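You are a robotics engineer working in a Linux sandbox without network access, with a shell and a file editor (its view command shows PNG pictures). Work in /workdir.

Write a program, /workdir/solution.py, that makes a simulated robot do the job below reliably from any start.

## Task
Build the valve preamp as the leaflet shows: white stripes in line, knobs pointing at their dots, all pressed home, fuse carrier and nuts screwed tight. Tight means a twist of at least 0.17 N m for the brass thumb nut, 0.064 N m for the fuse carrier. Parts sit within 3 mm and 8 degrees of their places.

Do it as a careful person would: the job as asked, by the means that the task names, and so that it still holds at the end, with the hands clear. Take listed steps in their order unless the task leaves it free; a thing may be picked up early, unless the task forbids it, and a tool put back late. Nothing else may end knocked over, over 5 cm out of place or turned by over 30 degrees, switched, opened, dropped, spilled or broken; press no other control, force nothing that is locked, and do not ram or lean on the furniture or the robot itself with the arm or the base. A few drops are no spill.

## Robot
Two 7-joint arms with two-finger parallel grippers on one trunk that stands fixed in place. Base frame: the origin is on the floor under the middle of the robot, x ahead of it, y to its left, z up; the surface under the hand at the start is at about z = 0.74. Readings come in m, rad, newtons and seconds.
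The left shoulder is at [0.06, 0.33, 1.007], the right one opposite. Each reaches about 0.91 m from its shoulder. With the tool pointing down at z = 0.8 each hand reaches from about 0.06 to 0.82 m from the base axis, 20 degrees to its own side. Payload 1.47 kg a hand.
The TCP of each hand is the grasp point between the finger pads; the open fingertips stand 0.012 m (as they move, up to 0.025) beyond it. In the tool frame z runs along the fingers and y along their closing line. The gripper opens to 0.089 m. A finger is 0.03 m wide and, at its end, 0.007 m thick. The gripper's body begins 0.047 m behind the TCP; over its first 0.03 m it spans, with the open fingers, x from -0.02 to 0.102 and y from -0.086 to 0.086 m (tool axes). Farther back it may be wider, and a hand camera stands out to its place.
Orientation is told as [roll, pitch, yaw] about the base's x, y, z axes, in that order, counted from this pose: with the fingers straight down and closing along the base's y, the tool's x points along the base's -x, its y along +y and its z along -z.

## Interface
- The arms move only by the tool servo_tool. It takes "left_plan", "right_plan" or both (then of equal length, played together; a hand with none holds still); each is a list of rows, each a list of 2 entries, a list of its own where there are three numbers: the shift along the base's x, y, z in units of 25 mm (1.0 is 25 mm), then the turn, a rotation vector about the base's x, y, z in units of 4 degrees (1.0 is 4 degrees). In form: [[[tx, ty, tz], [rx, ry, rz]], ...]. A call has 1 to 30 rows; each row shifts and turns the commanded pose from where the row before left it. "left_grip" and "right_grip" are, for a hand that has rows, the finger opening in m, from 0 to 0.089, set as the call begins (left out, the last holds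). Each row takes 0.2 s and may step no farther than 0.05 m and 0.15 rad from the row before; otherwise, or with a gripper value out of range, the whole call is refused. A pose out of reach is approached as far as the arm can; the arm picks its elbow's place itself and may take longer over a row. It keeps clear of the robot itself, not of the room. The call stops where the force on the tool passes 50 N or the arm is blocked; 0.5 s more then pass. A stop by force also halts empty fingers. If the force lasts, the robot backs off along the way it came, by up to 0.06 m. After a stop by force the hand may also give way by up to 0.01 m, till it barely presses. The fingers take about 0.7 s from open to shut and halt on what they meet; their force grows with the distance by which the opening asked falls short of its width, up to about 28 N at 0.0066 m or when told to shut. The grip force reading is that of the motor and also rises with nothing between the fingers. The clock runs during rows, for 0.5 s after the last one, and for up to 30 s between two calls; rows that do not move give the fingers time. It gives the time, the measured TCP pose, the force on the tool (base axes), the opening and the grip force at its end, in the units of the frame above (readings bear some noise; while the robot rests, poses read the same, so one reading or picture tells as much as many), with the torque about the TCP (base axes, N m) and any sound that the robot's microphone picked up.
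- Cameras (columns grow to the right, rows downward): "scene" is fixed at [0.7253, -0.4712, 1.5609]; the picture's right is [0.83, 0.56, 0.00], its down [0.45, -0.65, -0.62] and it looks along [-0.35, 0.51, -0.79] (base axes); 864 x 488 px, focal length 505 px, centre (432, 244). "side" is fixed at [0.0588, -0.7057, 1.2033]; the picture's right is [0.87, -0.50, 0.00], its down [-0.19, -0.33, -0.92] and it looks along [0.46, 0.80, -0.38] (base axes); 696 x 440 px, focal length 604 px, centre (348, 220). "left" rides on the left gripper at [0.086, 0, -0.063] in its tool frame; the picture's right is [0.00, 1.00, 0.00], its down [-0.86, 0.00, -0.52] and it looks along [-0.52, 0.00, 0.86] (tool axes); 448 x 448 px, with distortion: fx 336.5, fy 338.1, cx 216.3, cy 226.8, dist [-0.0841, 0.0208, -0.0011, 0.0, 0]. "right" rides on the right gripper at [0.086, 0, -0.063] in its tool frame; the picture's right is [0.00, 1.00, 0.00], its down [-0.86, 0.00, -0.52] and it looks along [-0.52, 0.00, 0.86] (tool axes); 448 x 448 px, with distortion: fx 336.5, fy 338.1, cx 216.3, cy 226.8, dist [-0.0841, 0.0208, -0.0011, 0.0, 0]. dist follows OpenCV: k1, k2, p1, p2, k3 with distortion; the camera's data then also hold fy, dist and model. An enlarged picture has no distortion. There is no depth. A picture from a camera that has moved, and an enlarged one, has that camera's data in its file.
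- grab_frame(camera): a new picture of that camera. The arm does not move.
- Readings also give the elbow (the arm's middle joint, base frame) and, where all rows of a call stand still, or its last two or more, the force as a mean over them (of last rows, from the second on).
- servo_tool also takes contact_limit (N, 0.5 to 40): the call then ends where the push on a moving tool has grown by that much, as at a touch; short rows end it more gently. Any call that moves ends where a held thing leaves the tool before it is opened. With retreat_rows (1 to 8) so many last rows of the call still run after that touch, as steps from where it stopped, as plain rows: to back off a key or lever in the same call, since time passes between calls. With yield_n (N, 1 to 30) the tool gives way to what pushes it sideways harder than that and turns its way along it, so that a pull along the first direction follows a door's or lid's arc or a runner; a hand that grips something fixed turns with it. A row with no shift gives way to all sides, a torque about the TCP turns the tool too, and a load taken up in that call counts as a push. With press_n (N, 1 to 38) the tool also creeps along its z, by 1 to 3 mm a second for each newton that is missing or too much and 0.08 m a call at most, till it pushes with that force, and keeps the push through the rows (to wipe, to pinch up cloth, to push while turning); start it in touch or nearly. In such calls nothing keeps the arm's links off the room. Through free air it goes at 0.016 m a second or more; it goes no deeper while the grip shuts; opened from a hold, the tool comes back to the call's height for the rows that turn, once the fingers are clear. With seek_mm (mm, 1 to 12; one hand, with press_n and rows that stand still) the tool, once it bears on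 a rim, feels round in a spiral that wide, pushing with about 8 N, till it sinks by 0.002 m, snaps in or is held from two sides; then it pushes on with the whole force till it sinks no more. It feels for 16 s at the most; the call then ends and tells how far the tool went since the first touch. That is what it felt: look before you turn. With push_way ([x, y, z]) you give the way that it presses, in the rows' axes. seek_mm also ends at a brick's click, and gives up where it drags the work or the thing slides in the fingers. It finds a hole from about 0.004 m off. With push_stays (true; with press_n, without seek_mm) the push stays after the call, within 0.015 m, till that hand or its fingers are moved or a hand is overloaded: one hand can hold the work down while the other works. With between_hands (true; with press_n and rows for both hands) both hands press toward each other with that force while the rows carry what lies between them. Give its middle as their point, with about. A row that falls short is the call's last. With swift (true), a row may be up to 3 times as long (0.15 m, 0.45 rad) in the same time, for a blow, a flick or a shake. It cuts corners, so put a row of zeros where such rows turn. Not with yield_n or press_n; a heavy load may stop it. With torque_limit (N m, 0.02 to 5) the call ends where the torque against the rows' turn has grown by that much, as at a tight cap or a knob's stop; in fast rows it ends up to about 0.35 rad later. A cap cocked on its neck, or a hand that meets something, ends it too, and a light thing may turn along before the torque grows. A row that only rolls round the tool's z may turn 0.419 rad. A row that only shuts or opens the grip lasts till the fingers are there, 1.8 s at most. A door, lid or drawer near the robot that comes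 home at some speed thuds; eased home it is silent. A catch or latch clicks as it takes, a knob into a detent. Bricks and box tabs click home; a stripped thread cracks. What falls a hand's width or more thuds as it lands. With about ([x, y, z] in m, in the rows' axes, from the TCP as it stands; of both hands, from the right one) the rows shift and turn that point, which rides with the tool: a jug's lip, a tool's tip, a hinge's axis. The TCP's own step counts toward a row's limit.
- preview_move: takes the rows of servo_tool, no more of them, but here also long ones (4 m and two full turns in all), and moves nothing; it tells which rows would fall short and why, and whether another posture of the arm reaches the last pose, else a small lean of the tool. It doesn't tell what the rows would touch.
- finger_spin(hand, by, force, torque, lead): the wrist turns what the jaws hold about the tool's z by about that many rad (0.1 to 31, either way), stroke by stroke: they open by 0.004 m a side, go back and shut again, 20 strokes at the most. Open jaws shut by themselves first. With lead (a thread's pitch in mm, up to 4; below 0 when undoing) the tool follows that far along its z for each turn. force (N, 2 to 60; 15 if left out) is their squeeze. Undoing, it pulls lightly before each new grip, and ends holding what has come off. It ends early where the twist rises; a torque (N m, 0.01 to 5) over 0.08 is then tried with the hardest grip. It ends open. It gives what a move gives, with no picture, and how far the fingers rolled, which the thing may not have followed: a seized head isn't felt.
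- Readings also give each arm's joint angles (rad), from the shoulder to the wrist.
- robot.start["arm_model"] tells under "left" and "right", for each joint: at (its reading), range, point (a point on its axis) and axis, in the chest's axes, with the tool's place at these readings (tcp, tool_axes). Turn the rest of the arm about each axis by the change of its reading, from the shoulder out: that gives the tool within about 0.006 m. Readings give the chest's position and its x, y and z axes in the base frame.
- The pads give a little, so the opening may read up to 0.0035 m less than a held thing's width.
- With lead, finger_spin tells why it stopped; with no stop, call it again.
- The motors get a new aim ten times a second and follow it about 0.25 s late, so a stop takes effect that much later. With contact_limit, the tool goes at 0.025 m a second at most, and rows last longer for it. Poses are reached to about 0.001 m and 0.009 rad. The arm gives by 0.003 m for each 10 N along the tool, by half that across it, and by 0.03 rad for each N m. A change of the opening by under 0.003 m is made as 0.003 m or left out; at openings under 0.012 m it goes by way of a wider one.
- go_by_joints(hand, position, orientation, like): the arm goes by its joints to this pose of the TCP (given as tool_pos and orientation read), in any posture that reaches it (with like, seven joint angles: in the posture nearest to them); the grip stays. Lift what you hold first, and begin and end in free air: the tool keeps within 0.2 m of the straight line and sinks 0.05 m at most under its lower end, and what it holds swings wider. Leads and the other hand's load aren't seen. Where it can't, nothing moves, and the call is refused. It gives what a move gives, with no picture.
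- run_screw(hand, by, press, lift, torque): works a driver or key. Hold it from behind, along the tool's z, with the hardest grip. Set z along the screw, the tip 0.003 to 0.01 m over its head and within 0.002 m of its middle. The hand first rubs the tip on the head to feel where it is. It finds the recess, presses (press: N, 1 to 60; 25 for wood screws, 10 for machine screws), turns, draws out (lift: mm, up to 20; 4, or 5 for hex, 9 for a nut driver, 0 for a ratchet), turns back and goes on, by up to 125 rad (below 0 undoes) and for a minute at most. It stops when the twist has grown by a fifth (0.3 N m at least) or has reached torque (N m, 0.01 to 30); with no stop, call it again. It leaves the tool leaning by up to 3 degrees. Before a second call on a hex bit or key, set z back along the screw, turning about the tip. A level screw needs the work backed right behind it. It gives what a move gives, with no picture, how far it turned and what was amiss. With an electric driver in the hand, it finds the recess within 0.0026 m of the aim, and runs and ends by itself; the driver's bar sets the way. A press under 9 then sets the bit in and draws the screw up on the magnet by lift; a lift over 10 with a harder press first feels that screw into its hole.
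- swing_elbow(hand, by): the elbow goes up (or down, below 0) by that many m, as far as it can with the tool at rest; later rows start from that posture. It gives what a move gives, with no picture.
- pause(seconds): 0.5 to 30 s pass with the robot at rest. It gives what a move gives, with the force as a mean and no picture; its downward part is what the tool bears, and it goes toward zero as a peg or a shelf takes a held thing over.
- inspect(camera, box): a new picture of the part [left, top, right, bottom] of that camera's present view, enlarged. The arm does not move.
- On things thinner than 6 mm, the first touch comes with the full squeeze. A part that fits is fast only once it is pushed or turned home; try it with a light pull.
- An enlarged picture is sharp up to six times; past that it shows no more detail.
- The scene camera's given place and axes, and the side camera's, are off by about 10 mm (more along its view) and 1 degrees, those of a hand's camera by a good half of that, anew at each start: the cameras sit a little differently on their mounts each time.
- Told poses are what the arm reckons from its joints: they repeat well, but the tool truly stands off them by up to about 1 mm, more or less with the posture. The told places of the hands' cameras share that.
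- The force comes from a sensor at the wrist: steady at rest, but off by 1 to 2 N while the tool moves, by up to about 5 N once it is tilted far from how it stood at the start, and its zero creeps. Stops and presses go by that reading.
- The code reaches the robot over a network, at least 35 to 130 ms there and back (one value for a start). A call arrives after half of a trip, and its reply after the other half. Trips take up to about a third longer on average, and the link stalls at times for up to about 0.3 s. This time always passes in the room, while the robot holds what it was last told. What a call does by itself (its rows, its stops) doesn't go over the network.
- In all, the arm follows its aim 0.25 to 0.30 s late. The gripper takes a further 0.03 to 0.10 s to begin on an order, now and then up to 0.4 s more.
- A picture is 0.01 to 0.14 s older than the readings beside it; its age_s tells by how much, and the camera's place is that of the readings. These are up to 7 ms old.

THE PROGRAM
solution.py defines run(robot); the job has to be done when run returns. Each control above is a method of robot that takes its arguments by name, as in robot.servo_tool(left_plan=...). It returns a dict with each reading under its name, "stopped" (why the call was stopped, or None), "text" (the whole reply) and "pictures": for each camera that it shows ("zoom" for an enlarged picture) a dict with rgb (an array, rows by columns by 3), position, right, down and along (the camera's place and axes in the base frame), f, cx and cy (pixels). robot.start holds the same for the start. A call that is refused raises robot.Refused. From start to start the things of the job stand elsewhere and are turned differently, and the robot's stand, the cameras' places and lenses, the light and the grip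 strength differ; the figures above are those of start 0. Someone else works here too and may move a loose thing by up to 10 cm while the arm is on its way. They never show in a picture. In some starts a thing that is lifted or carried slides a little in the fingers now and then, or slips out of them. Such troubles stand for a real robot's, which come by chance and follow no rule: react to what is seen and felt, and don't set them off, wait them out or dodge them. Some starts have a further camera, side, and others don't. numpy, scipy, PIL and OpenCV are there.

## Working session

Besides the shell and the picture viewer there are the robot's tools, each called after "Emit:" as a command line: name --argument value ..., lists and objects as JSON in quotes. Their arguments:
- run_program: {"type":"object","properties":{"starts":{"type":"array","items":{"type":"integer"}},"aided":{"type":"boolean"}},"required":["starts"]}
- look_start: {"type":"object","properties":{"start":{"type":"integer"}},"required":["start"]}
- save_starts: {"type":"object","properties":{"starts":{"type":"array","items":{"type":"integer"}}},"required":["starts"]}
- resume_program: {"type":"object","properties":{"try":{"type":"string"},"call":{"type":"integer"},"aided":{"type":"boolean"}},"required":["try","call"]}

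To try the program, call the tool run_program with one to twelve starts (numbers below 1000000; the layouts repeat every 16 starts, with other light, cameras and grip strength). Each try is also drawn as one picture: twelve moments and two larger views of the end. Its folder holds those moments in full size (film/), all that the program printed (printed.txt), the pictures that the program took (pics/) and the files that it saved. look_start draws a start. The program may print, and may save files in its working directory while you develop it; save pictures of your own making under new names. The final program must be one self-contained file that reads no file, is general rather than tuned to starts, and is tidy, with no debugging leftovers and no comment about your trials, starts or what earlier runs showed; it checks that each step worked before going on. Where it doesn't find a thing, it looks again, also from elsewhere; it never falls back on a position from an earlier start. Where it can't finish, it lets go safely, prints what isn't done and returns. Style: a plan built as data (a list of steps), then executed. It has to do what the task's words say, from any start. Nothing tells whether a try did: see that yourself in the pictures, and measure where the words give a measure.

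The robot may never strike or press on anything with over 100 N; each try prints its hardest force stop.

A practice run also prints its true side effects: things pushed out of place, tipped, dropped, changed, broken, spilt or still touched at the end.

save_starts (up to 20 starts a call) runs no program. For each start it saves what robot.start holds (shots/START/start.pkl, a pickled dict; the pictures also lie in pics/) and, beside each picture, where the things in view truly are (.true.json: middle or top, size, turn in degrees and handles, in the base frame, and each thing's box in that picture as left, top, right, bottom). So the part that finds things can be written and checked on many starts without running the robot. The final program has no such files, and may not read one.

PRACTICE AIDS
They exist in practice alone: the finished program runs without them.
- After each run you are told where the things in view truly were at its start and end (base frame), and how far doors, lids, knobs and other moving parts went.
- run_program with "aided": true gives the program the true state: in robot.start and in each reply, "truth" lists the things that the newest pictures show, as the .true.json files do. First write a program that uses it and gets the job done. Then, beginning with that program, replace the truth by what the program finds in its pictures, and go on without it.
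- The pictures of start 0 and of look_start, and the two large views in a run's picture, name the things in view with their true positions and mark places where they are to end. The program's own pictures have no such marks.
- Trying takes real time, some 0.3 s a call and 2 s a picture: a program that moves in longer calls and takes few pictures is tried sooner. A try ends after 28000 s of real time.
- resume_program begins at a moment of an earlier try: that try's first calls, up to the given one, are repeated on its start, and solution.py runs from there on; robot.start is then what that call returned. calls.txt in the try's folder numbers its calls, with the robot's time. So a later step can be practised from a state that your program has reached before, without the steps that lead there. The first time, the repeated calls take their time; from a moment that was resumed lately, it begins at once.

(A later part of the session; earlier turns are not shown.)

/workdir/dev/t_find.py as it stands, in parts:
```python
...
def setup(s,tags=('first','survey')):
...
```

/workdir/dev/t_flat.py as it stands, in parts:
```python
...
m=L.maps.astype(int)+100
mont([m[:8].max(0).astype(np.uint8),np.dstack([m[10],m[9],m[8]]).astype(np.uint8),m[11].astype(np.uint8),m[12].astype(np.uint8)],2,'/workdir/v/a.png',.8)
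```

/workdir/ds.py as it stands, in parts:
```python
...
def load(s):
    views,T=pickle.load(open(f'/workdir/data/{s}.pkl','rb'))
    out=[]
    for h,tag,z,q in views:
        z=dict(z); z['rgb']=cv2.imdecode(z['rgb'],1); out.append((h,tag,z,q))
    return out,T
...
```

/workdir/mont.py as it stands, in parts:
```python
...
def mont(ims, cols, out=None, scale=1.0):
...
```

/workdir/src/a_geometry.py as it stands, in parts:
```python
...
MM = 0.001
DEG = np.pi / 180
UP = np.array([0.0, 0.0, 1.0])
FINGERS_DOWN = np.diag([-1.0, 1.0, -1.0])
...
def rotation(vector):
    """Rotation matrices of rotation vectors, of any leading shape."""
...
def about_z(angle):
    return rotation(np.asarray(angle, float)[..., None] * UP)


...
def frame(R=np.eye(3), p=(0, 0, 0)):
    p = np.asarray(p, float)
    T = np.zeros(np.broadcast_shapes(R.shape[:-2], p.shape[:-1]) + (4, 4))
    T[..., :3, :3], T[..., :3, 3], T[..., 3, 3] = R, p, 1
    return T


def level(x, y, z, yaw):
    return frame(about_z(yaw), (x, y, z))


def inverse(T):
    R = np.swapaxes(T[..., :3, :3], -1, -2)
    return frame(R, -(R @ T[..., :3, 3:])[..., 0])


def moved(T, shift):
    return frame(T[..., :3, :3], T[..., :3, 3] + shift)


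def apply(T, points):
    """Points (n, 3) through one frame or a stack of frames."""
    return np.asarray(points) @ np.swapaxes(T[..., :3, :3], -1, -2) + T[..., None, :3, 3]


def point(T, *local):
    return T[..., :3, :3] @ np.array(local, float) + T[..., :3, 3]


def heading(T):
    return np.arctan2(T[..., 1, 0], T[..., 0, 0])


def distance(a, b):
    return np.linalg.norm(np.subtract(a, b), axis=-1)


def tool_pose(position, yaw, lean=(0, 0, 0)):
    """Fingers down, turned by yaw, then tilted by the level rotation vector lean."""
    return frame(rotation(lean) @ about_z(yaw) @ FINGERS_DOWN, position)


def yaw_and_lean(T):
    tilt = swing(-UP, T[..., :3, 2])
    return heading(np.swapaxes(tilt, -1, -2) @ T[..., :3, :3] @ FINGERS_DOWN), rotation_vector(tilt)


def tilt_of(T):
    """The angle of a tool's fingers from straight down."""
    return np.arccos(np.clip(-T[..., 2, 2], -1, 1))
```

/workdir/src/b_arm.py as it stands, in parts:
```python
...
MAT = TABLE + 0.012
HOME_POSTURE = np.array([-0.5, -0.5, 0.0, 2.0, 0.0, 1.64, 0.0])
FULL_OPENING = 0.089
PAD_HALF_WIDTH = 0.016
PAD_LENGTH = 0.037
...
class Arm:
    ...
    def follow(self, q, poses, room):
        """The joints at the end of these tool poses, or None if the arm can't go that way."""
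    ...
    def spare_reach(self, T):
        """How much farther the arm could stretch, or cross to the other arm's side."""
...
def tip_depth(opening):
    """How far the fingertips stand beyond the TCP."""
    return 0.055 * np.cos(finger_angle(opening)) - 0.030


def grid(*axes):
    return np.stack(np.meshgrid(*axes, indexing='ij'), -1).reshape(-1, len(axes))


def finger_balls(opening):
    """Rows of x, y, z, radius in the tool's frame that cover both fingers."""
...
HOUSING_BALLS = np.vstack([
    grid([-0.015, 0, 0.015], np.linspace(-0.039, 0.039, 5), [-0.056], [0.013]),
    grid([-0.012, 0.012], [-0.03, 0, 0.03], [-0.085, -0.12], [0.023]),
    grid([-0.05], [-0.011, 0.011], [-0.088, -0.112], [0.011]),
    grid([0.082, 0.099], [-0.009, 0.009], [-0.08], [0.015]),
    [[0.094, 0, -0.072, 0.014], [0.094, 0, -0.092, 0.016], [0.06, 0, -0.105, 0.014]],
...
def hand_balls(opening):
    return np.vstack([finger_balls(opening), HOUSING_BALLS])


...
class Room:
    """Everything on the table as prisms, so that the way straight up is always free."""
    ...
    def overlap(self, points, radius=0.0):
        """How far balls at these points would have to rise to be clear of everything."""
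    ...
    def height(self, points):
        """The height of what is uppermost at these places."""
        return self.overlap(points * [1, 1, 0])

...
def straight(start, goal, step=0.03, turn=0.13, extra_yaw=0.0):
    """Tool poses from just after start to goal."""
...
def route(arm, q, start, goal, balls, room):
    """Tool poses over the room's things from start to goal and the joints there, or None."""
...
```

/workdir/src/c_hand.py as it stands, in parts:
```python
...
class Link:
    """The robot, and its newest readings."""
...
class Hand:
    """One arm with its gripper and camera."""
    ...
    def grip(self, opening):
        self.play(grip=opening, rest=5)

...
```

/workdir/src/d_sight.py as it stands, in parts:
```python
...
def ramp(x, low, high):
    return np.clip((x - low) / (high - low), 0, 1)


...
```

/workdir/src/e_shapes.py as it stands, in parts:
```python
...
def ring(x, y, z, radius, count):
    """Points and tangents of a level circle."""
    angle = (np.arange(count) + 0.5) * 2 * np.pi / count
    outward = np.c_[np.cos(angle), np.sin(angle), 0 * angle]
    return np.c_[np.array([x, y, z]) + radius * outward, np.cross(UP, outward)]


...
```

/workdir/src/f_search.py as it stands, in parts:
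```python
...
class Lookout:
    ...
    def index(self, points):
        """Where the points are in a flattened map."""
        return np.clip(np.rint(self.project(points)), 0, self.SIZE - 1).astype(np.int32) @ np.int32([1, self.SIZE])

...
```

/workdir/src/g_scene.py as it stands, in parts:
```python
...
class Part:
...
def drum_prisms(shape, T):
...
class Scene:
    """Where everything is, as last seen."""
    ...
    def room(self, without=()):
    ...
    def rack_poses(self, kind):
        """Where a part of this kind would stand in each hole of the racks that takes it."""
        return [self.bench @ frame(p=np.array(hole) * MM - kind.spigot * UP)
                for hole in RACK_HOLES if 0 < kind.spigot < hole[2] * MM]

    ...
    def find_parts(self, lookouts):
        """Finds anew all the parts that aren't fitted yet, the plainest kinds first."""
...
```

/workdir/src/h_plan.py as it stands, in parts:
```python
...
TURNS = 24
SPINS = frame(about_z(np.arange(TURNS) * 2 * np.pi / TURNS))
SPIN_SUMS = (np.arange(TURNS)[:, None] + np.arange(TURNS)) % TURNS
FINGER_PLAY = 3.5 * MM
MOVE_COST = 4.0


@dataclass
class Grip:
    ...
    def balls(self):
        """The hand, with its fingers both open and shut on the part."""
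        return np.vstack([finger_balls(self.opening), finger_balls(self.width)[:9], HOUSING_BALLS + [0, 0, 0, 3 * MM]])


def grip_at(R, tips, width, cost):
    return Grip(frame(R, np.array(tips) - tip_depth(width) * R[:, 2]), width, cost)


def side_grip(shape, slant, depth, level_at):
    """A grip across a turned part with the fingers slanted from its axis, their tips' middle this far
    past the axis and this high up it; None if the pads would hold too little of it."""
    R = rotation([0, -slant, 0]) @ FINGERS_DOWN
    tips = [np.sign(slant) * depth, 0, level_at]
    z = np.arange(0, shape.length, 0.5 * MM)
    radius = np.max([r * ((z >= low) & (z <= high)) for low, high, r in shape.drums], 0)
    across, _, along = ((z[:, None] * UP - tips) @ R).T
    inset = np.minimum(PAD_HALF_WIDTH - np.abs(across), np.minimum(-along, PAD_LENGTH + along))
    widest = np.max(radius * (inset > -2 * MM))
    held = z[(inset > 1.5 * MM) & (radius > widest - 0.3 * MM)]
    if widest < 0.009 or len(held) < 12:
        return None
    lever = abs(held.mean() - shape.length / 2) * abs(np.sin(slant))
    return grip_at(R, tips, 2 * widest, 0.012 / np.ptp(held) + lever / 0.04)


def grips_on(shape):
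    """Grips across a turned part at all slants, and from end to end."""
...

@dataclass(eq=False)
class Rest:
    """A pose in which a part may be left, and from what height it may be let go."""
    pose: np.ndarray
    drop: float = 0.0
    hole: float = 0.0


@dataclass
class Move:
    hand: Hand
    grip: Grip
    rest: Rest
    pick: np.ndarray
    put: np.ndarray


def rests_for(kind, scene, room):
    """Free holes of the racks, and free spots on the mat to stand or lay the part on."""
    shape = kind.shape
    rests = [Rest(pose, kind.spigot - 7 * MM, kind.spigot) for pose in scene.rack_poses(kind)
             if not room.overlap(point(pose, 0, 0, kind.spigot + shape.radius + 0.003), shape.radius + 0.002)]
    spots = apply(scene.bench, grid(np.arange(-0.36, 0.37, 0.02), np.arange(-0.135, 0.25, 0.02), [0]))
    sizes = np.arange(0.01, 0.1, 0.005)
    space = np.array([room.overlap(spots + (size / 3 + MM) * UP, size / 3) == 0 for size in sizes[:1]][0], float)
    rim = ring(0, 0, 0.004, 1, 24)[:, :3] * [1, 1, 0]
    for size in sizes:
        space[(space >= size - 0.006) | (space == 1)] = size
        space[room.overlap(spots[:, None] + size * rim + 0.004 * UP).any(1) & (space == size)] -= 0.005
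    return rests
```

View /workdir/start0/pics/000_scene.png

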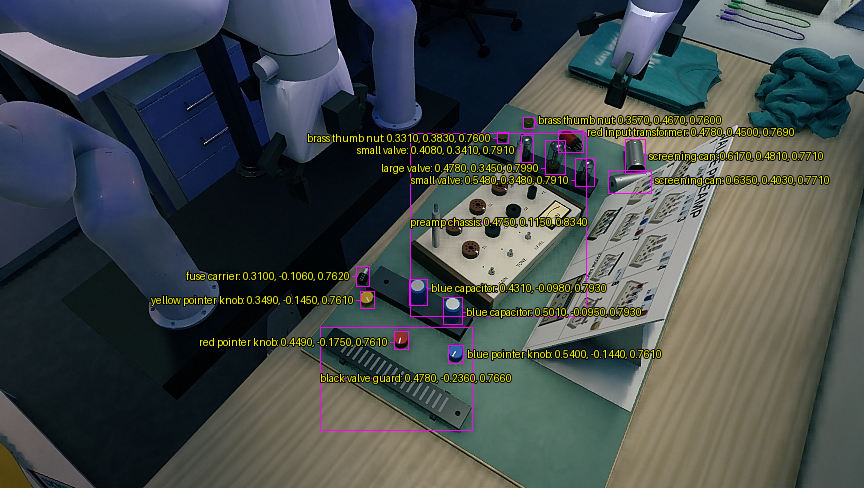

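```bash
cd /workdir; cat ds.py mk.sh short.sh last.sh mont.py; cat exp/e10.py; cd dev; export OMP_NUM_THREADS=1 OPENBLAS_NUM_THREADS=1; python t_find.py 19 21
```

```text
import pickle, cv2, numpy as np, glob
def load(s):
    views,T=pickle.load(open(f'/workdir/data/{s}.pkl','rb'))
    out=[]
    for h,tag,z,q in views:
        z=dict(z); z['rgb']=cv2.imdecode(z['rgb'],1); out.append((h,tag,z,q))
    return out,T
def load2(s):
    "-> list of (tag, side, shot, tool pose, opening), truth at start, truth at end, lenses"
    out,T,T1,L=pickle.load(open(sorted(glob.glob(f'/workdir/runs/*_start{s}/views.pkl'))[-1],'rb'))
    return [(tag,side,{**z,'rgb':cv2.imdecode(z['rgb'],1)},P,w) for tag,(side,z,P,w) in out],T,T1,L
#!/bin/bash
cat /workdir/exp/base.py /workdir/exp/$1.py > /workdir/solution.py
#!/bin/bash
sed -e 's/stopped in row \([0-9]*\) ([a-z]* hand): the force on the tool changed by as much as was asked; the commanded pose now lies on the row.s line, as far along as the tool got/touch@\1/g' -e 's/the [a-z]* tool went since the first touch/went/' "$1" | grep -v '^STOPPED touch'
ls -d /workdir/runs/* | sort | tail -1
import sys, cv2, numpy as np
def mont(ims, cols, out=None, scale=1.0):
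    ims=[cv2.imread(i) if isinstance(i,str) else i for i in ims]
    ims=[cv2.cvtColor(i,cv2.COLOR_GRAY2BGR) if i.ndim==2 else i for i in ims]
    if scale!=1: ims=[cv2.resize(i,None,fx=scale,fy=scale,interpolation=cv2.INTER_AREA if scale<1 else cv2.INTER_CUBIC) for i in ims]
    h=max(i.shape[0] for i in ims); w=max(i.shape[1] for i in ims)
    rows=(len(ims)+cols-1)//cols
    M=np.zeros((rows*h,cols*w,3),np.uint8)
    for k,i in enumerate(ims):
        r,c=divmod(k,cols); M[r*h:r*h+i.shape[0],c*w:c*w+i.shape[1]]=i
    if out: cv2.imwrite(out,M)
    return M
if __name__=='__main__':
    mont(sys.argv[4:],int(sys.argv[2]),sys.argv[1],float(sys.argv[3]))
import pickle
TABLE=0.74
class View:
    def __init__(s,shot,hand):
        z=dict(shot); z['rgb']=cv2.imencode('.png',z['rgb'])[1]; s.d=(hand.side,z,hand.pose,hand.opening)
def run(robot):
    link=Link(robot); H={s:Hand(link,s) for s in('left','right')}; T=robot.start['truth']; out=[]
    ch=[t for t in T if 'chassis' in t['name']][0]; C=np.array([*ch['centre'][:2],.752])
    room=Room([prism(level(*C,ch['yaw']*DEG),.152,.097,.917),prism(level(C[0]+.31,C[1],0,0),.17,.26,.93,0,1.0),prism(level(*C,0),.3,.5,.85)])
    for h in H.values(): h.grip(0.089); h.park(room); print(h.joints,h.pose[:3,3])
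    def add(tag,vs): out.extend((tag,v.d) for v in vs)
    for h,s in((H['left'],1),(H['right'],-1)):
        h.travel(viewing_pose(np.array([.33,s*.1,1.2]),[.53,s*.03,.75],0),room); add('first',h.tiles())
        for dx,dy,tx,ty,yaw in((-.17,.13,-.04,.16,0),(-.17,.38,-.04,.33,0),(.08,.38,-.01,.33,170),(.08,.13,-.01,.16,170)):
            try:
                h.travel(viewing_pose(C+[dx,s*dy,.42],C+[tx,s*ty,0],s*yaw*DEG),room); add('survey',h.tiles())
            except Trouble as e: print('survey',dx,dy,e)
        def look(tag,P,size,dist,angles,beta=33):
            for a in angles:
                for off,b in((0,beta),(25,beta),(-25,beta),(0,beta+10),(0,beta-10),(50,beta),(-50,beta),(0,beta+20),(0,beta-20)):
                    al=a*DEG; eye=P+dist*np.array([np.sin(b*DEG)*np.cos(al),np.sin(b*DEG)*np.sin(al),np.cos(b*DEG)])
                    G=viewing_pose(eye,P,al+np.pi+off*DEG)
                    if h.arm.spare_reach(G)<.015 or room.clearance(G,h.spheres)<.02: continue
                    try: h.travel(G,room); add(tag,[h.zoom(P,size)]); break
                    except Trouble as e: pass
                else: print('no view',tag,a)
        look('cal',C+[0,s*.03,.06],.26,.29,[s*x for x in(330,240,180+30)],28)
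        look('cal',C+[0,s*.05,.06],.2,.26,[s*x for x in(120,)],35)
        for k,t in enumerate(T):
            P=np.array(t['centre'])
            if 'chassis' in t['name'] or 'guard' in t['name'] or (P[1]-C[1])*s<0: continue
            look(k,P,max(t['size'])+.04,.24,[s*x for x in((210,300,80) if k%2 else (80,300,210))])
        h.park(room)
    pickle.dump((out,T,link.call('grab_frame',camera='scene')['truth'],{s:{k:v for k,v in H[s].lens.items() if k!='rgb'} for s in H}),open('views.pkl','wb'))
19 bench ['0.12', '0.00'] [-1.13 -1.02] -0.00 guard ['0.29', '0.15'] [-0.85 -1.6  -0.43] 3.0s
   val 63/39 val 71/39 val 73/35 tra 71/7 cap 87/38 can 68/35 nut 88/0 cap 87/38 can 66/35 nut 90/0 car 67/30 kno 97/39 kno 83/51 kno 94/26 [] 26s
21 bench ['0.13', '-0.00'] [0.31 0.94] 0.29 guard ['0.23', '0.13'] [ 0.93  1.68 -0.81] 2.8s
   val 68/22 val 71/22 val 71/24 tra 69/7 cap 85/44 can 65/35 nut 88/34 cap 87/44 can 66/35 nut 90/34 car 64/17 kno 97/36 kno 95/49 kno 93/0 [] 30s
```

```bash
cd /workdir; ls exp runs; wc -l exp/*; cat exp/e8.py exp/e7.py 2>/dev/null | head -120
```

```text
exp:
base.py
e1.py
e10.py
e2.py
e3.py
e4.py
e5.py
e6.py
e7.py
e8.py
e9.py

runs:
002_start2
004_start1
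005_start1
006_start0
006_start1
006_start2
006_start3
007_start10
007_start11
007_start12
007_start13
007_start14
007_start15
007_start4
007_start5
007_start6
007_start7
007_start8
007_start9
008_start0
009_start0
010_start13
011_start7
012_start6
013_start6
014_start6
015_start6
016_start6
017_start6
018_start3
019_start19
020_start16
020_start17
020_start18
020_start20
020_start21
020_start22
020_start23
020_start24
020_start25
020_start26
020_start27
020_start28
   78 exp/base.py
   23 exp/e1.py
   34 exp/e10.py
   26 exp/e2.py
   20 exp/e3.py
   23 exp/e4.py
   30 exp/e5.py
   43 exp/e6.py
   13 exp/e7.py
   51 exp/e8.py
   26 exp/e9.py
  367 total
YAW={'left':0,'right':0}
def turn(b,h,yaw):
    while abs(yaw-YAW[h])>1e-6:
        YAW[h]+=np.clip(yaw-YAW[h],-120,120); b.go(h,None,down(YAW[h]))
def trav(b,h,p,yaw,z=1.0):
    p0,_=b.pose(h); b.go(h,[p0[0],p0[1],z]); b.go(h,[p[0],p[1],z]); turn(b,h,yaw); b.go(h,p+[0,0,.01],down(yaw)); b.go(h,p,down(yaw)); fine(b,h,p,down(yaw))
def pk(b,h,P,yaw,w):
    b.still(h,1,grip=w+0.016); trav(b,h,P,yaw); b.still(h,3,grip=0); log(b,h,'grasp'); return abs(b.last[h+'_grip_width']-w)<.004
def seek(b,h,Q,n=25,mm=4):
    b.go(h,Q-[0,0,0.02],step=0.001,contact_limit=3); log(b,h,'touch')
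    b.still(h,3,press_n=n,seek_mm=mm); log(b,h,'seek')
def tr(b,h,name):
    b.call('grab_frame',camera='scene'); b.call('grab_frame',camera=h); print('TRUTH',[(t['centre'],t['yaw'],t['tilt'],t['foot_top_z']) for t in b.things(name)])
def leave(b,h,w,P,name):
    b.still(h,3,grip=w); log(b,h,'open'); b.go(h,b.pose(h)[0]+[0,0,0.05]); b.zoom(h,P,0.06); tr(b,h,name)
def tw(b,h,deg,n=1,**k):
    b.call('servo_tool',**{h+'_plan':[[[0,0,0],[0,0,deg/4/n]]]*n+[[[0,0,0],[0,0,0]]]*2},**k); log(b,h,'turn %g yaw %.1f'%(deg,np.degrees(b.last[h+'_orientation'][2])))
def run(robot):
    b=B(robot); b.verbose=False; ch,cy=Tch(b); T=b.truth
    th=lambda n:[t for t in T if n in t['name']]
    b.go('left',[0.33,0.5,1.1],down(0)); h='right'; b.go(h,None,down(0))
    t=th('fuse')[0]; P=np.array([*t['centre'][:2],0.793+0.011])
    pk(b,h,P,-270,0.019); Q=ch(.1,0,.074+P[2]-0.755+0.004); trav(b,h,Q,-158); seek(b,h,Q,8,3); b.zoom(h,ch(.1,0,.08),0.04)
    for k in range(5):
        for i in range(6):
            tw(b,h,-15,3,press_n=4,torque_limit=0.12)
            if b.last['stopped']: break
        tr(b,h,'fuse'); b.zoom(h,ch(.1,0,.08),0.04)
        if b.last['stopped']: break
        b.still(h,3,grip=0.028); b.go(h,None,down(-158)); b.still(h,3,grip=0); log(b,h,'regrip')
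    leave(b,h,0.03,ch(.1,0,.08),'fuse'); YAW[h]=np.degrees(b.last[h+'_orientation'][2])%360-360
    t=th('guard')[0]; P=np.array([*t['centre'][:2],0.757+0.024])
    pk(b,h,P,t['yaw'],0.04); Q=ch(0,.058,.165+P[2]-0.762+0.004); trav(b,h,Q,cy-180,1.02); log(b,h,'above')
    seek(b,h,Q,10,4); leave(b,h,0.06,ch(0,.058,.15),'guard')
    b.go(h,[0.33,-0.45,1.1]); h='left'
    for t,x in zip(th('nut'),(-.12,.12)):
        P=np.array([*t['centre'][:2],0.752+0.029])
        if not pk(b,h,P,30,0.025): continue
        Q=ch(x,.058,.165+0.029+0.004); trav(b,h,Q,270); b.zoom(h,ch(x,.058,.165),0.06); seek(b,h,Q,8,3); b.zoom(h,ch(x,.058,.165),0.06)
        if x<0:
            for tq in (0.2,0.2,0.3,0.5):
                r=b.call('finger_spin',hand=h,by=31,torque=tq,lead=1.0); log(b,h,'spin %g'%tq); tr(b,h,'nut'); b.zoom(h,ch(x,.058,.16),0.05)
        else:
          for k in range(12):
            for i in range(4):
                tw(b,h,-60,6,press_n=4,torque_limit=0.25)
                if b.last['stopped']: break
            tr(b,h,'nut'); b.zoom(h,ch(x,.058,.16),0.05)
            if b.last['stopped']: break
            b.still(h,3,grip=0.035); tw(b,h,240,12); b.still(h,3,grip=0); log(b,h,'regrip')
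        leave(b,h,0.04,ch(x,.058,.16),'nut'); b.go(h,[0.4,0.2,1.0]); b.go(h,None,down(135)); YAW[h]=135
def tw(b,h,deg,n=1,**k):
    r=b.call('servo_tool',**{h+'_plan':[[[0,0,0],[0,0,deg/4/n]]]*n},**k); b.call('grab_frame',camera=h)
    print('yaw %.1f'%np.degrees(b.last[h+'_orientation'][2]),r[h+'_wrist_torque'][2],r[h+'_contact_force'],r[h+'_grip_width'],[l for l in r['text'].split('\n') if 'heard' in l],[(t['yaw'],t['foot_top_z'][0]) for t in b.things('fuse')],bool(r['stopped']))
    return r
def run(robot):
    b=B(robot); b.verbose=False; h='right'
    b.still(h,3,grip=0.028); P=b.pose(h)[0]+[0,0,0.009]
    for k in range(20):
        b.still(h,3,grip=0.028); b.go(h,P,down(-158)); b.still(h,3,grip=0)
        r=tw(b,h,-90,30,torque_limit=0.05)
        if r['stopped']: break
    for d in [-2]*20: tw(b,h,d)
    b.still(h,3,grip=0.028); b.zoom(h,P-[0,0,.03],.04)
```

```bash
cd /workdir; python - <<'E'
s=open('src/h_plan.py').read()
head=s[:s.index('@dataclass(eq=False)\nclass Rest')]
head=head.replace('''FINGER_PLAY = 3.5 * MM
MOVE_COST = 4.0
''','''FINGER_PLAY = 3.5 * MM
MOST_TILT = 68 * DEG
MOVE_COST = 5.0
HOVER = 0.035
''')
head=head.replace('''        """The hand, with its fingers both open and shut on the part."""
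        return np.vstack([finger_balls(self.opening), finger_balls(self.width)[:9], HOUSING_BALLS + [0, 0, 0, 3 * MM]])
''','''        """The open hand, then the four corners of the fingertips as they are when shut on the part."""
        corners = grid([-PAD_HALF_WIDTH, PAD_HALF_WIDTH], [-self.width / 2, self.width / 2], [tip_depth(self.width)], [0])
        return np.vstack([finger_balls(self.opening), HOUSING_BALLS + [0, 0, 0, 3 * MM], corners])
''')
tail='''@dataclass(eq=False)
class Rest:
    """A pose in which a part may be left, from what height it may be let go, and how poor a choice it is."""
    pose: np.ndarray
    drop: float = 0.0
    in_hole: bool = False
    cost: float = 0.0


@dataclass
class Move:
    """One hand takes a part at the tool pose pick and lets it go at the tool pose put."""
    hand: Hand
    grip: Grip
    rest: Rest
    pick: np.ndarray
    put: np.ndarray


def part_balls(shape, T):
    """Balls that cover a turned part."""
    drums = shape.drums.copy()
    drums[-1, 1] = shape.length
    rims = [ring(0, 0, z, radius, 8)[:, :3] for low, high, radius in drums for z in np.linspace(low, high, 3)]
    return np.pad(apply(T, np.vstack(rims)), ((0, 0), (0, 1)))


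def squared(part):
    """The part's pose as it rests; unless its mark is known, turned about its axis so that its y is level."""
    T, middle = part.pose, part.kind.shape.middle
    tilt = np.arccos(np.clip(T[2, 2], -1, 1))
    if np.sin(tilt) < 0.08:
        R = about_z(heading(T) * part.marked) @ rotation([0, np.pi * (tilt > 1), 0])
    else:
        R = about_z(np.arctan2(T[1, 2], T[0, 2])) @ rotation([0, tilt, 0])
    return frame(R, point(T, *middle) - R @ middle)


def free_spots(bench, room, count):
    """The roomiest places on the mat, each with the radius that is free round it."""
    step = 0.005
    xs, ys = np.arange(-0.405, 0.41, step), np.arange(-0.175, 0.365, step)
    places = apply(bench, grid(xs, ys, [0]))
    free = np.abs(room.height(places) - MAT) < MM
    space = ndimage.distance_transform_edt(free.reshape(len(xs), -1)).ravel() * step - step
    merit, spots = np.minimum(space, 0.075) - 0.03 * distance(places, bench[:3, 3]), []
    for _ in range(count):
        k = merit.argmax()
        spots.append((places[k], space[k]))
        merit[distance(places, places[k]) < 0.075] = -1
    return spots


def upright_rests(kind, scene, room):
    """Free holes of the racks, or free spots of the mat, where a part of this kind stands."""
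    radius = kind.shape.radius
    if kind.spigot:
        return [Rest(pose, kind.spigot - 7 * MM, True) for pose in scene.rack_poses(kind)
                if not room.overlap(point(pose, 0, 0, kind.spigot + radius + 0.004), radius + 0.003)]
    return [Rest(level(*place, heading(scene.bench)), 4 * MM, cost=0.01 / space)
            for place, space in free_spots(scene.bench, room, 10) if space > radius + 0.008]


def lying_rests(kind, scene, room):
    shape, rests = kind.shape, []
    for place, space in free_spots(scene.bench, room, 5):
        for yaw in heading(scene.bench) + np.arange(8) * np.pi / 4:
            R = about_z(yaw) @ rotation([0, np.pi / 2, 0])
            pose = frame(R, place + shape.radius * UP - shape.length / 2 * R[:, 2])
            if not room.overlap(apply(pose, np.linspace(0, shape.length, 6)[:, None] * UP) + 0.012 * UP, shape.radius + 0.011).any():
                rests.append(Rest(pose, 6 * MM, cost=0.02 / space))
    return rests


class Planner:
    """Finds the first of the fewest and safest moves that bring a part to a goal.

    Its tables hold a cost for each hand, each grip and each of TURNS turns of that grip round the part.
    """

    def __init__(self, hands, scene, part):
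        self.hands, self.scene, self.part = hands, scene, part
        self.room = scene.room(without=[part])
        self.grips = grips_on(part.kind.shape)
        self.frames = SPINS @ np.array([grip.frame for grip in self.grips])[:, None]
        self.balls = np.array([grip.balls for grip in self.grips], np.float32)
        self.grip_costs = np.array([grip.cost for grip in self.grips])[:, None] + MOVE_COST
        self.start = squared(part)
        self.picks = self.table(Rest(self.start))[0]

    def table(self, rest, allowed=True):
        """The cost of holding the part at this rest, and how far above it the part must be let go."""
        T = rest.pose @ self.frames
        tilt = tilt_of(T)
        reach = np.array([np.minimum(*(hand.arm.spare_reach(moved(T, rise * UP)) for rise in (0, 2 * HOVER)))
                          for hand in self.hands])
        g, k = np.nonzero(allowed & (tilt < MOST_TILT) & (reach.max(0) > 0.012))
        costs, drops = np.full(tilt.shape, np.inf), np.zeros(tilt.shape)
        if len(g):
            points, radii = apply(T[g, k].astype(np.float32), self.balls[g, :, :3]), self.balls[g, :, 3]
            itself = Room(drum_prisms(self.part.kind.shape, rest.pose))
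            fits = ~itself.overlap(points[:, :-4], radii[:, :-4] + 0.5 * MM).any(1)
            drops[g, k] = self.room.overlap(points, radii + 1.5 * MM).max(1)
            fits &= drops[g, k] <= rest.drop
            if fits.any():
                g, k, points, radii = g[fits], k[fits], points[fits], radii[fits]
                costs[g, k] = 0.5 * (tilt[g, k] / 0.8) ** 2 + drops[g, k] / (4 * MM)
                for margin in (3 * MM, 5 * MM, 9 * MM):
                    costs[g, k] += 0.7 * ramp(self.room.overlap(points, radii + margin).max(1) - drops[g, k], 0, 2 * margin)
        return np.where(reach > 0.012, costs + 2 * ramp(reach, 0.07, 0.01) + 0.3 * ramp(reach, 0.2, 0), np.inf), drops

    def worth(self, table, onward):
        """What is left to pay from a rest, for each turn of the part there."""
        return (table[..., SPIN_SUMS] + (onward + self.grip_costs)[:, :, None]).min((0, 1, 3))

    def next_move(self, goal, most_tilt):
        """The move to make now, or None. The last move is straight down from an upright rest."""
        kind = self.part.kind
        upright = self.start[2, 2] > 0.999
        keyed = kind.mark is not None and upright
        slants = tilt_of(self.frames)
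        table, drops = self.table(goal, slants < most_tilt + DEG)
        table = table + 6 * slants
        worth = np.where((np.arange(TURNS) == 0) | (not keyed), 0, np.inf)
        options = [(goal, table, drops, worth)]
        move = self.choose(options) if upright else None
        tables = []
        for more_rests in (upright_rests, lying_rests):
            if move is None:
                onward = np.min([(table[..., SPIN_SUMS] + worth).min(-1) for _, table, _, worth in options], 0)
                tables += [(rest, *self.table(rest)) for rest in more_rests(kind, self.scene, self.room)]
                options = [(rest, table, drops, self.worth(table, onward) + self.detour(rest, goal))
                           for rest, table, drops in tables]
                move = self.choose(options) if options else None
                if not options:
                    return None
        return move

    def detour(self, rest, goal):
        return rest.cost + 1.5 * (distance(self.start[:3, 3], rest.pose[:3, 3]) + distance(rest.pose[:3, 3], goal.pose[:3, 3]))

    def choose(self, options):
        """The cheapest move to one of these rests that the arm can really make."""
        h, g, k = np.nonzero(np.isfinite(self.picks))
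        first = (self.picks + self.grip_costs)[h, g, k, None]
        totals = np.array([first + table[h[:, None], g[:, None], SPIN_SUMS[k]] + worth for _, table, _, worth in options])
        order = np.argsort(totals, axis=None)[:min(np.isfinite(totals).sum(), 20000)]
        refused = {hand: np.zeros((0, 4, 4)) for hand in self.hands}
        for option, n, turn in zip(*np.unravel_index(order, totals.shape)):
            rest, _, drops, _ = options[option]
            hand, spin = self.hands[h[n]], SPIN_SUMS[k[n], turn]
            put = moved(rest.pose @ self.frames[g[n], spin], drops[g[n], spin] * UP)
            move = Move(hand, self.grips[g[n]], rest, self.start @ self.frames[g[n], k[n]], put)
            if not any(alike(pose, refused[hand]).any() for pose in (move.pick, move.put)):
                fault = first_fault(move, part_balls(self.part.kind.shape, inverse(move.grip.frame)), self.scene.room(), self.room)
                if fault is None:
                    return move
                refused[hand] = np.concatenate([refused[hand], fault[None]])
                if sum(map(len, refused.values())) > 60:
                    break
        return None


def alike(T, others):
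    return (distance(T[:3, 3], others[:, :3, 3]) < 0.05) & (np.abs(others - T)[:, :3, :3].max((1, 2)) < 0.17)


def first_fault(move, load, room, room_without):
    """The first of a move's poses that the arm has no way to, or None."""
    arm, balls = move.hand.arm, hand_balls(move.grip.opening)
    there = route(arm, HOME_POSTURE, move.hand.home, moved(move.pick, HOVER * UP), balls, room)
    joints = there and arm.follow(there[1], straight(there[0][-1], move.pick), room)
    if joints is None:
        return move.pick
    return None if route(arm, joints, move.pick, move.put, np.vstack([balls, load]), room_without) else move.put
'''
open('src/h_plan.py','w').write(head+tail)
E
cat > dev/t_plan.py <<'E'
from t_find import *
class FakeRobot:
    def __init__(s,n): s.start=pickle.load(open(f'/workdir/shots/{n}/start.pkl','rb'))
STEPS=[('V1','small valve',-70,58,51),('V2','small valve',0,58,51),('V3','large valve',70,58,51),('can1','can',-70,58,50),('can2','can',0,58,50),
 ('C1','capacitor',-25,0,52),('C2','capacitor',40,0,52),('T1','transformer',-90,0,51),('F1','fuse carrier',100,0,56),('gain','red knob',-100,-58,53),('tone','blue knob',-45,-58,53),('level','yellow knob',10,-58,53),('n1','nut',-122,58,160),('n2','nut',122,58,160)]
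def scene_of(s):
    f=f'/workdir/data/scene{s}.pkl'
    if not os.path.exists(f):
        sc,L,V,T=setup(s); sc.find_parts(L); pickle.dump((sc.bench,sc.chassis,sc.guard,[(p.kind.name,p.pose) for p in sc.loose]),open(f,'wb'))
    sc=Scene(); sc.bench,sc.chassis,sc.guard,l=pickle.load(open(f,'rb')); sc.loose=[Part(KINDS[n],P) for n,P in l]; return sc
if __name__=='__main__':
  rng=np.random.default_rng(0)
  for s in [int(a) for a in sys.argv[1:]]:
    sc=scene_of(s); link=Link(FakeRobot(s)); hands=[Hand(link,x) for x in('left','right')]; print('start',s)
    for name,kind,x,y,z in STEPS:
        kind=KINDS[kind]; G=sc.chassis@level(x*MM,y*MM,z*MM,0); goal=Rest(G); o=[]
        if name=='n1': sc.guard=sc.chassis@level(0,.058,.146,0)
        part=[p for p in sc.loose if p.kind is kind][0]; t=time.time()
        for i in range(5):
            if kind.mark is not None and part.pose[2,2]>.99: part.pose=level(*part.pose[:3,3],rng.uniform(0,6.28)) if not part.marked else part.pose; part.marked=True
            P=Planner(hands,sc,part); m=P.next_move(goal,0 if kind.name in('nut','fuse carrier') else 35*DEG)
            if m is None: o.append('NO PLAN (picks %d)'%np.isfinite(P.picks).sum()); break
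            o.append('%s t%d>%d w%d c%.1f%s%s'%(m.hand.side[0],tilt_of(m.pick)/DEG+.5,tilt_of(m.put)/DEG+.5,m.grip.width/MM,m.grip.cost,' hole' if m.rest.in_hole else ' lie' if m.rest.pose[2,2]<.5 else '',' drop%.0f'%(d*1e3) if (d:=(m.put@inverse(m.grip.frame))[2,3]-m.rest.pose[2,3])>1e-4 else ''))
            part.pose=m.put@inverse(m.pick)@P.start; part.pose[2,3]=m.rest.pose[2,3]
            if m.rest is goal: break
        sc.loose.remove(part); sc.fitted[name]=Part(kind,level(x*MM,y*MM,z*MM,0))
        if len(o)>1 or 'NO' in o[0] or ' t0>0' not in o[0]: print('  ',name,' | '.join(o),'%.0fs'%(time.time()-t))
E
cd dev; export OMP_NUM_THREADS=1 OPENBLAS_NUM_THREADS=1; (time python t_plan.py 16 19 > ../v/p1.txt 2>&1) & python t_plan.py 21 26 > ../v/p2.txt 2>&1; wait; cat ../v/p1.txt ../v/p2.txt
```

```text
16 bench ['0.13', '0.02'] [-1.65 -0.61] -0.07 guard ['0.31', '0.14'] [-2.1  -0.24  0.23] 5.5s
start 16
   can1 l t47>42 w37 c0.7 | l t0>0 w37 c0.4 3s
   can2 l t0>0 w37 c0.8 lie | l t55>35 w37 c0.5 | l t0>0 w37 c0.4 7s
   T1 l t47>42 w34 c0.9 hole | l t0>0 w34 c0.4 4s
   F1 NO PLAN (picks 0) 2s
   level NO PLAN (picks 0) 3s
19 bench ['0.12', '0.00'] [-1.13 -1.02] -0.00 guard ['0.29', '0.15'] [-0.85 -1.6  -0.43] 4.4s
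start 19
   V1 l t20>20 w27 c0.8 0s
   V2 NO PLAN (picks 0) 2s
   V3 l t20>20 w32 c0.5 0s
   can1 l t31>58 w37 c0.7 | l t0>0 w37 c0.4 2s
   can2 l t47>42 w37 c0.5 | l t20>20 w37 c0.5 2s
   C1 r t20>20 w30 c0.6 0s
   T1 l t20>20 w34 c0.8 lie | l t48>42 w34 c0.9 hole | l t0>0 w34 c0.4 6s
   F1 NO PLAN (picks 0) 1s
   gain r t20>20 w25 c1.8 0s
   n2 NO PLAN (picks 71) 2s
21 bench ['0.13', '-0.00'] [0.31 0.94] 0.29 guard ['0.23', '0.13'] [ 0.93  1.68 -0.81] 3.7s
start 21
   V2 l t5>20 w27 c0.5 hole | r t0>0 w27 c0.4 2s
   can1 l t54>35 w37 c0.5 | l t0>0 w37 c0.4 2s
   can2 l t54>35 w37 c0.5 | r t0>0 w37 c0.4 2s
   T1 l t0>0 w59 c3.8 lie | l t48>42 w34 c0.9 hole | l t0>0 w34 c0.4 8s
   F1 r t1>15 w19 c1.0 lie | r t55>35 w19 c2.1 hole drop7 | r t0>0 w19 c1.1 2s
   n1 NO PLAN (picks 0) 3s
26 bench ['0.12', '0.00'] [0.13 0.45] 0.08 guard ['0.30', '0.15'] [-0.41  0.24 -0.22] 4.2s
start 26
   V1 l t38>58 w27 c1.0 hole | l t0>0 w27 c0.4 2s
   V2 l t43>50 w27 c0.8 hole | l t0>0 w27 c0.4 2s
   can1 l t39>50 w37 c0.9 | l t0>0 w37 c0.4 3s
   can2 l t0>0 w37 c0.4 lie | l t55>35 w37 c0.5 | l t0>0 w37 c0.4 8s
   T1 r t48>42 w34 c0.9 hole | l t0>0 w34 c0.4 3s
   F1 NO PLAN (picks 0) 2s
   n2 l t0>0 w25 c1.3 | r t0>0 w25 c1.3 1s
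real	2m0.585s
user	1m58.091s
sys	0m0.522s
```

```bash
cd /workdir/dev; cat > t_map.py <<'E'
from t_plan import *
def topmap(sc,res=.002,hl=()):
    xs,ys=np.arange(.85,.2,-res),np.arange(.62,-.62,-res); P=grid(xs,ys,[0]); H=sc.room().height(P).reshape(len(xs),-1)
    im=cv2.applyColorMap((np.clip((H-.74)/.1,0,1)**.6*255).astype(np.uint8),cv2.COLORMAP_VIRIDIS)
    for p in sc.loose:
        c=point(p.pose,0,0,p.kind.shape.length/2); cv2.putText(im,p.kind.name[:3],(int((.62-c[1])/res)+6,int((.85-c[0])/res)),0,.35,(255,255,255),1)
    return im
if __name__=='__main__':
    ims=[]
    for s in [int(a) for a in sys.argv[1:]]:
        sc=scene_of(s); im=topmap(sc); cv2.putText(im,str(s),(5,20),0,.6,(255,255,255),2); ims.append(im)
        for p in sc.loose:
            if p.kind.name in('fuse carrier','nut','yellow knob'): print(s,p.kind.name,apply(inverse(sc.bench),[point(p.pose,0,0,p.kind.shape.length/2)])[0]*1e3,p.pose[:3,2])
    mont(ims,2,'/workdir/v/a.png')
E
python t_map.py 16 19 21 26
```

```text
16 yellow knob [ 263.08 -124.23   10.25] [0. 0. 1.]
16 nut [-348.15  -84.85    8.3 ] [-0.  0.  1.]
16 nut [-266.16 -115.11    8.04] [0. 0. 1.]
16 fuse carrier [ 221.51 -160.76   10.19] [ 0.29 -0.96  0.  ]
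19 yellow knob [ 263.86 -142.28    9.1 ] [ 0. -0.  1.]
19 nut [-291.77  -19.32    8.42] [0.01 0.   1.  ]
19 nut [-255.02 -161.91    8.44] [-0.  0.  1.]
19 fuse carrier [ 182.65 -114.67    9.08] [-0.94  0.34  0.  ]
21 yellow knob [308.35 -86.74   8.94] [0. 0. 1.]
21 nut [-257.91  -18.09    9.14] [ 0. -0.  1.]
21 nut [-319.64 -111.55    8.87] [0. 0. 1.]
21 fuse carrier [ 166.66 -144.4     8.29] [1.   0.04 0.03]
26 yellow knob [ 281.87 -138.26    9.54] [ 0. -0.  1.]
26 nut [-357.56  -33.09    8.41] [0.   0.01 1.  ]
26 nut [-344.74  -79.07    8.55] [-0.  0.  1.]
26 fuse carrier [ 186.03 -188.03    6.94] [-0.  0. -1.]
```

View /workdir/v/a.png

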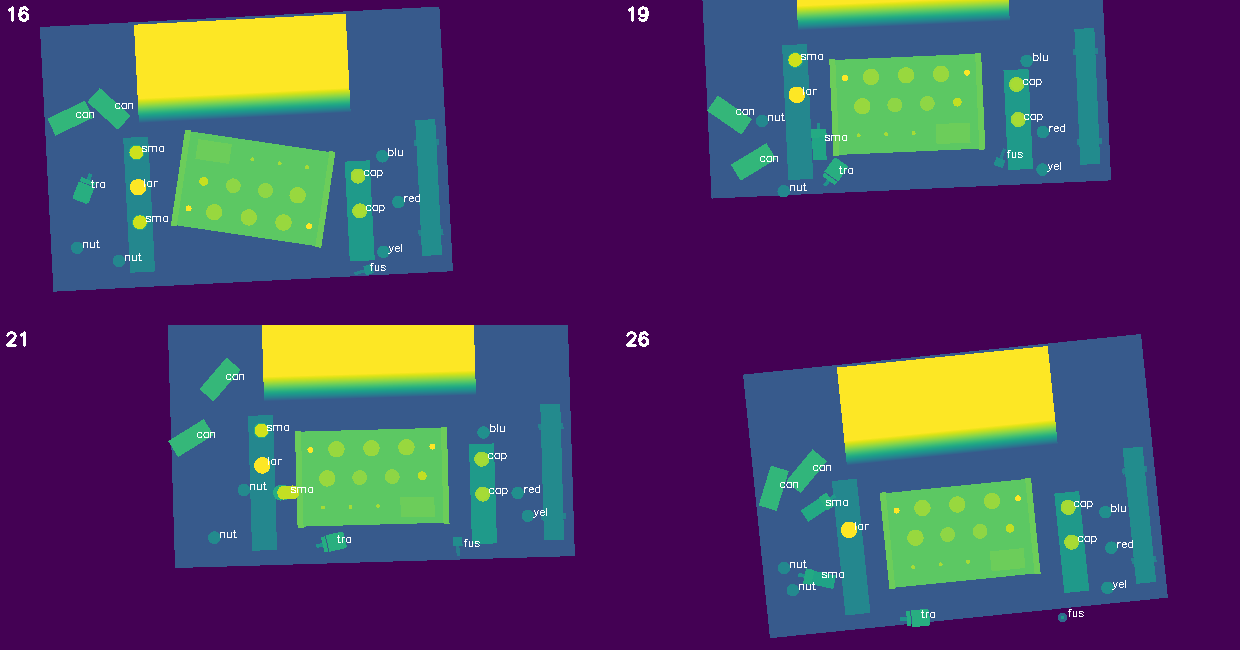

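```bash
cd /workdir; python - <<'E'
s=open('src/h_plan.py').read()
a=s.index('def side_grip'); b=s.index('@dataclass(eq=False)\nclass Rest')
new='''def side_grip(shape, slant, past, height):
    """A grip across a turned part with the fingers slanted from its axis, and the middle of their tips
    this far past the axis and this high up it; None if the pads would hold too little of it."""
    R = rotation([0, -slant, 0]) @ FINGERS_DOWN
    tips = [past, 0, height]
    z = np.arange(0, shape.length, 0.5 * MM)
    radius = np.max([r * ((z >= low) & (z <= high)) for low, high, r in shape.drums], 0)
    across, _, along = ((z[:, None] * UP - tips) @ R).T
    inset = np.minimum(PAD_HALF_WIDTH - np.abs(across), np.minimum(-along, PAD_LENGTH + along))
    widest = np.max(radius * (inset > -2 * MM))
    held = (inset > 1.5 * MM) & (radius > widest - 0.3 * MM)
    if widest < 0.009 or held.sum() < 10:
        return None
    lever = abs(z[held].mean() - shape.length / 2) * abs(np.sin(slant))
    return grip_at(R, tips, 2 * widest, 0.012 / np.ptp(z[held]) + 0.005 / inset[held].max() + lever / 0.04)


def grips_on(shape):
    """Grips across a turned part at all slants, and from end to end."""
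    low = shape.drums[shape.drums[:, 2] > 0.009, 0].min()
    heights = np.linspace(low + 2.5 * MM, shape.length - 2.5 * MM, 7)
    depths = shape.radius - np.array([2, 4.5, 7]) * MM
    asides = np.array([0, -6, 6, -11, 11]) * MM
    grips = []
    for slant in np.array([0, 15, 30, 38, 45, 52, 60, 72, 90, 108, 122, 135, 150, 165, 180]) * DEG:
        pasts = depths - PAD_HALF_WIDTH * abs(np.cos(slant)) if np.sin(slant) > 0.4 else asides
        for sign in ((1, -1) if np.sin(slant) > 0.01 else (1,)):
            grips += [side_grip(shape, sign * slant, sign * past, height) for past in pasts for height in heights]
    if shape.length < FULL_OPENING - 0.005:
        for sign in (1, -1):
            R = np.array([[0, sign, 0], [0, 0, sign], [1, 0, 0]], float).T
            grips += [grip_at(R, [depth, aside, shape.length / 2], shape.length, 3 + 0.008 / depth + abs(aside) / 0.01)
                      for depth in depths for aside in asides]
    return [grip for grip in grips if grip]


'''
open('src/h_plan.py','w').write(s[:a]+new+s[b:])
E
cd dev; cat > t_dbg.py <<'E'
from t_plan import *
print({k:len(grips_on(K.shape)) for k,K in KINDS.items()})
s=26; sc=scene_of(s); link=Link(FakeRobot(s)); hands=[Hand(link,x) for x in('left','right')]
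part=[p for p in sc.loose if p.kind.name=='fuse carrier'][0]; P=Planner(hands,sc,part); print(P.start, np.isfinite(P.picks).sum())
E
python t_dbg.py; (time python t_plan.py 16 19 > ../v/p1.txt 2>&1) & python t_plan.py 21 26 > ../v/p2.txt 2>&1; wait; cat ../v/p1.txt ../v/p2.txt
```

```text
{'capacitor': 602, 'transformer': 581, 'red knob': 425, 'blue knob': 425, 'yellow knob': 425, 'nut': 368, 'large valve': 505, 'can': 644, 'small valve': 483, 'fuse carrier': 316}
[[-1.    0.   -0.    0.27]
 [ 0.    1.    0.   -0.26]
 [ 0.    0.   -1.    0.78]
 [ 0.    0.    0.    1.  ]] 192
start 16
   can1 l t51>38 w37 c1.0 | l t0>0 w37 c0.7 5s
   can2 l t0>0 w37 c1.2 lie | l t52>38 w37 c1.0 | l t0>0 w37 c0.7 11s
   T1 l t59>30 w34 c1.2 hole | l t0>0 w34 c0.7 6s
   F1 l t0>0 w37 c5.7 lie | l t60>30 w19 c3.0 hole drop5 | l t0>0 w19 c1.6 5s
start 19
   V1 l t15>15 w27 c0.9 1s
   V2 NO PLAN (picks 0) 3s
   V3 l t15>15 w32 c0.8 1s
   can1 l t29>60 w37 c1.1 | l t0>0 w37 c0.7 3s
   can2 l t51>38 w37 c1.0 | l t15>15 w37 c0.8 4s
   C1 r t15>15 w30 c0.9 1s
   T1 l t0>0 w34 c1.2 lie | l t60>30 w34 c1.2 hole | l t0>0 w34 c0.7 12s
   F1 NO PLAN (picks 0) 2s
   n2 NO PLAN (picks 502) 3s
start 21
   V2 l t10>15 w27 c1.2 hole | r t0>0 w27 c0.7 4s
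   can1 l t51>38 w37 c1.0 | l t0>0 w37 c0.9 4s
   can2 l t51>38 w37 c1.0 | l t15>15 w37 c0.8 4s
   T1 l t0>0 w59 c3.8 lie | l t60>30 w34 c1.2 hole | l t0>0 w34 c0.7 14s
   F1 r t17>18 w19 c2.9 lie | r t60>30 w19 c3.0 hole drop5 | r t0>0 w19 c1.6 5s
start 26
   V1 l t44>52 w27 c1.5 hole | l t0>0 w27 c0.7 3s
   V2 l t48>45 w27 c1.5 hole | l t0>0 w27 c0.7 3s
   can1 l t37>52 w37 c1.3 | l t0>0 w37 c0.7 7s
   can2 l t0>0 w37 c0.8 lie | l t52>38 w37 c1.0 | l t0>0 w37 c0.7 14s
   T1 l t30>60 w34 c1.4 hole | l t0>0 w34 c0.7 7s
   F1 NO PLAN (picks 192) 3s
real	1m9.586s
user	1m7.380s
sys	0m1.195s
```

```bash
cd /workdir/dev; cat > t_dbg.py <<'E'
from t_plan import *
import lab
def crop(sc,part,res=.0005,h=.07):
    c=point(part.pose,0,0,part.kind.shape.length/2); xs,ys=c[0]+np.arange(h,-h,-res),c[1]+np.arange(h,-h,-res); H=sc.room().height(grid(xs,ys,[0])).reshape(len(xs),-1)
    return cv2.applyColorMap((np.clip((H-.74)/.07,0,1)*255).astype(np.uint8),cv2.COLORMAP_VIRIDIS)
ff=lab.first_fault
def spy(move,*a):
    r=ff(move,*a); print('   try',move.hand.side,'pick' if r is move.pick else 'put' if r is not None else 'ok',[np.r_[T[:3,3],yaw_and_lean(T)[0]/DEG,yaw_and_lean(T)[1][:2]/DEG] for T in(move.pick,move.put)],move.hand.arm.spare_reach(move.put)); return r
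lab.first_fault=spy
s=26; sc=scene_of(s); link=Link(FakeRobot(s)); hands=[Hand(link,x) for x in('left','right')]
part=[p for p in sc.loose if p.kind.name=='fuse carrier'][0]; sc.loose=[p for p in sc.loose if p.kind.name!='capacitor']; P=Planner(hands,sc,part)
print(P.next_move(Rest(sc.chassis@level(.1,0,.056,0)),0) is not None)
s=19; sc=scene_of(s); ims=[crop(sc,p) for p in sc.loose if p.kind.name in('fuse carrier','small valve')]; mont(ims,3,'/workdir/v/a.png')
sc.guard=sc.chassis@level(0,.058,.146,0); print(point(sc.chassis,.122,.058,.16))
part=[p for p in sc.loose if p.kind.name=='nut'][0]; P=Planner(hands,sc,part); g=Rest(sc.chassis@level(.122,.058,.16,0)); print(np.isfinite(P.table(g,tilt_of(P.frames)<.02)[0]).sum((1,2)),[h.arm.spare_reach(tool_pose(point(sc.chassis,.122,.058,z),0)) for h in hands for z in(.18,.25)])
E
python t_dbg.py | cut -c1-200 | tail -30
```

```text
False
[ 0.71 -0.07  0.91]
[0 0] [np.float64(-0.05737645535373048), np.float64(-0.07760744359930982), np.float64(0.006438618880971192), np.float64(-0.015737862607135833)]
```

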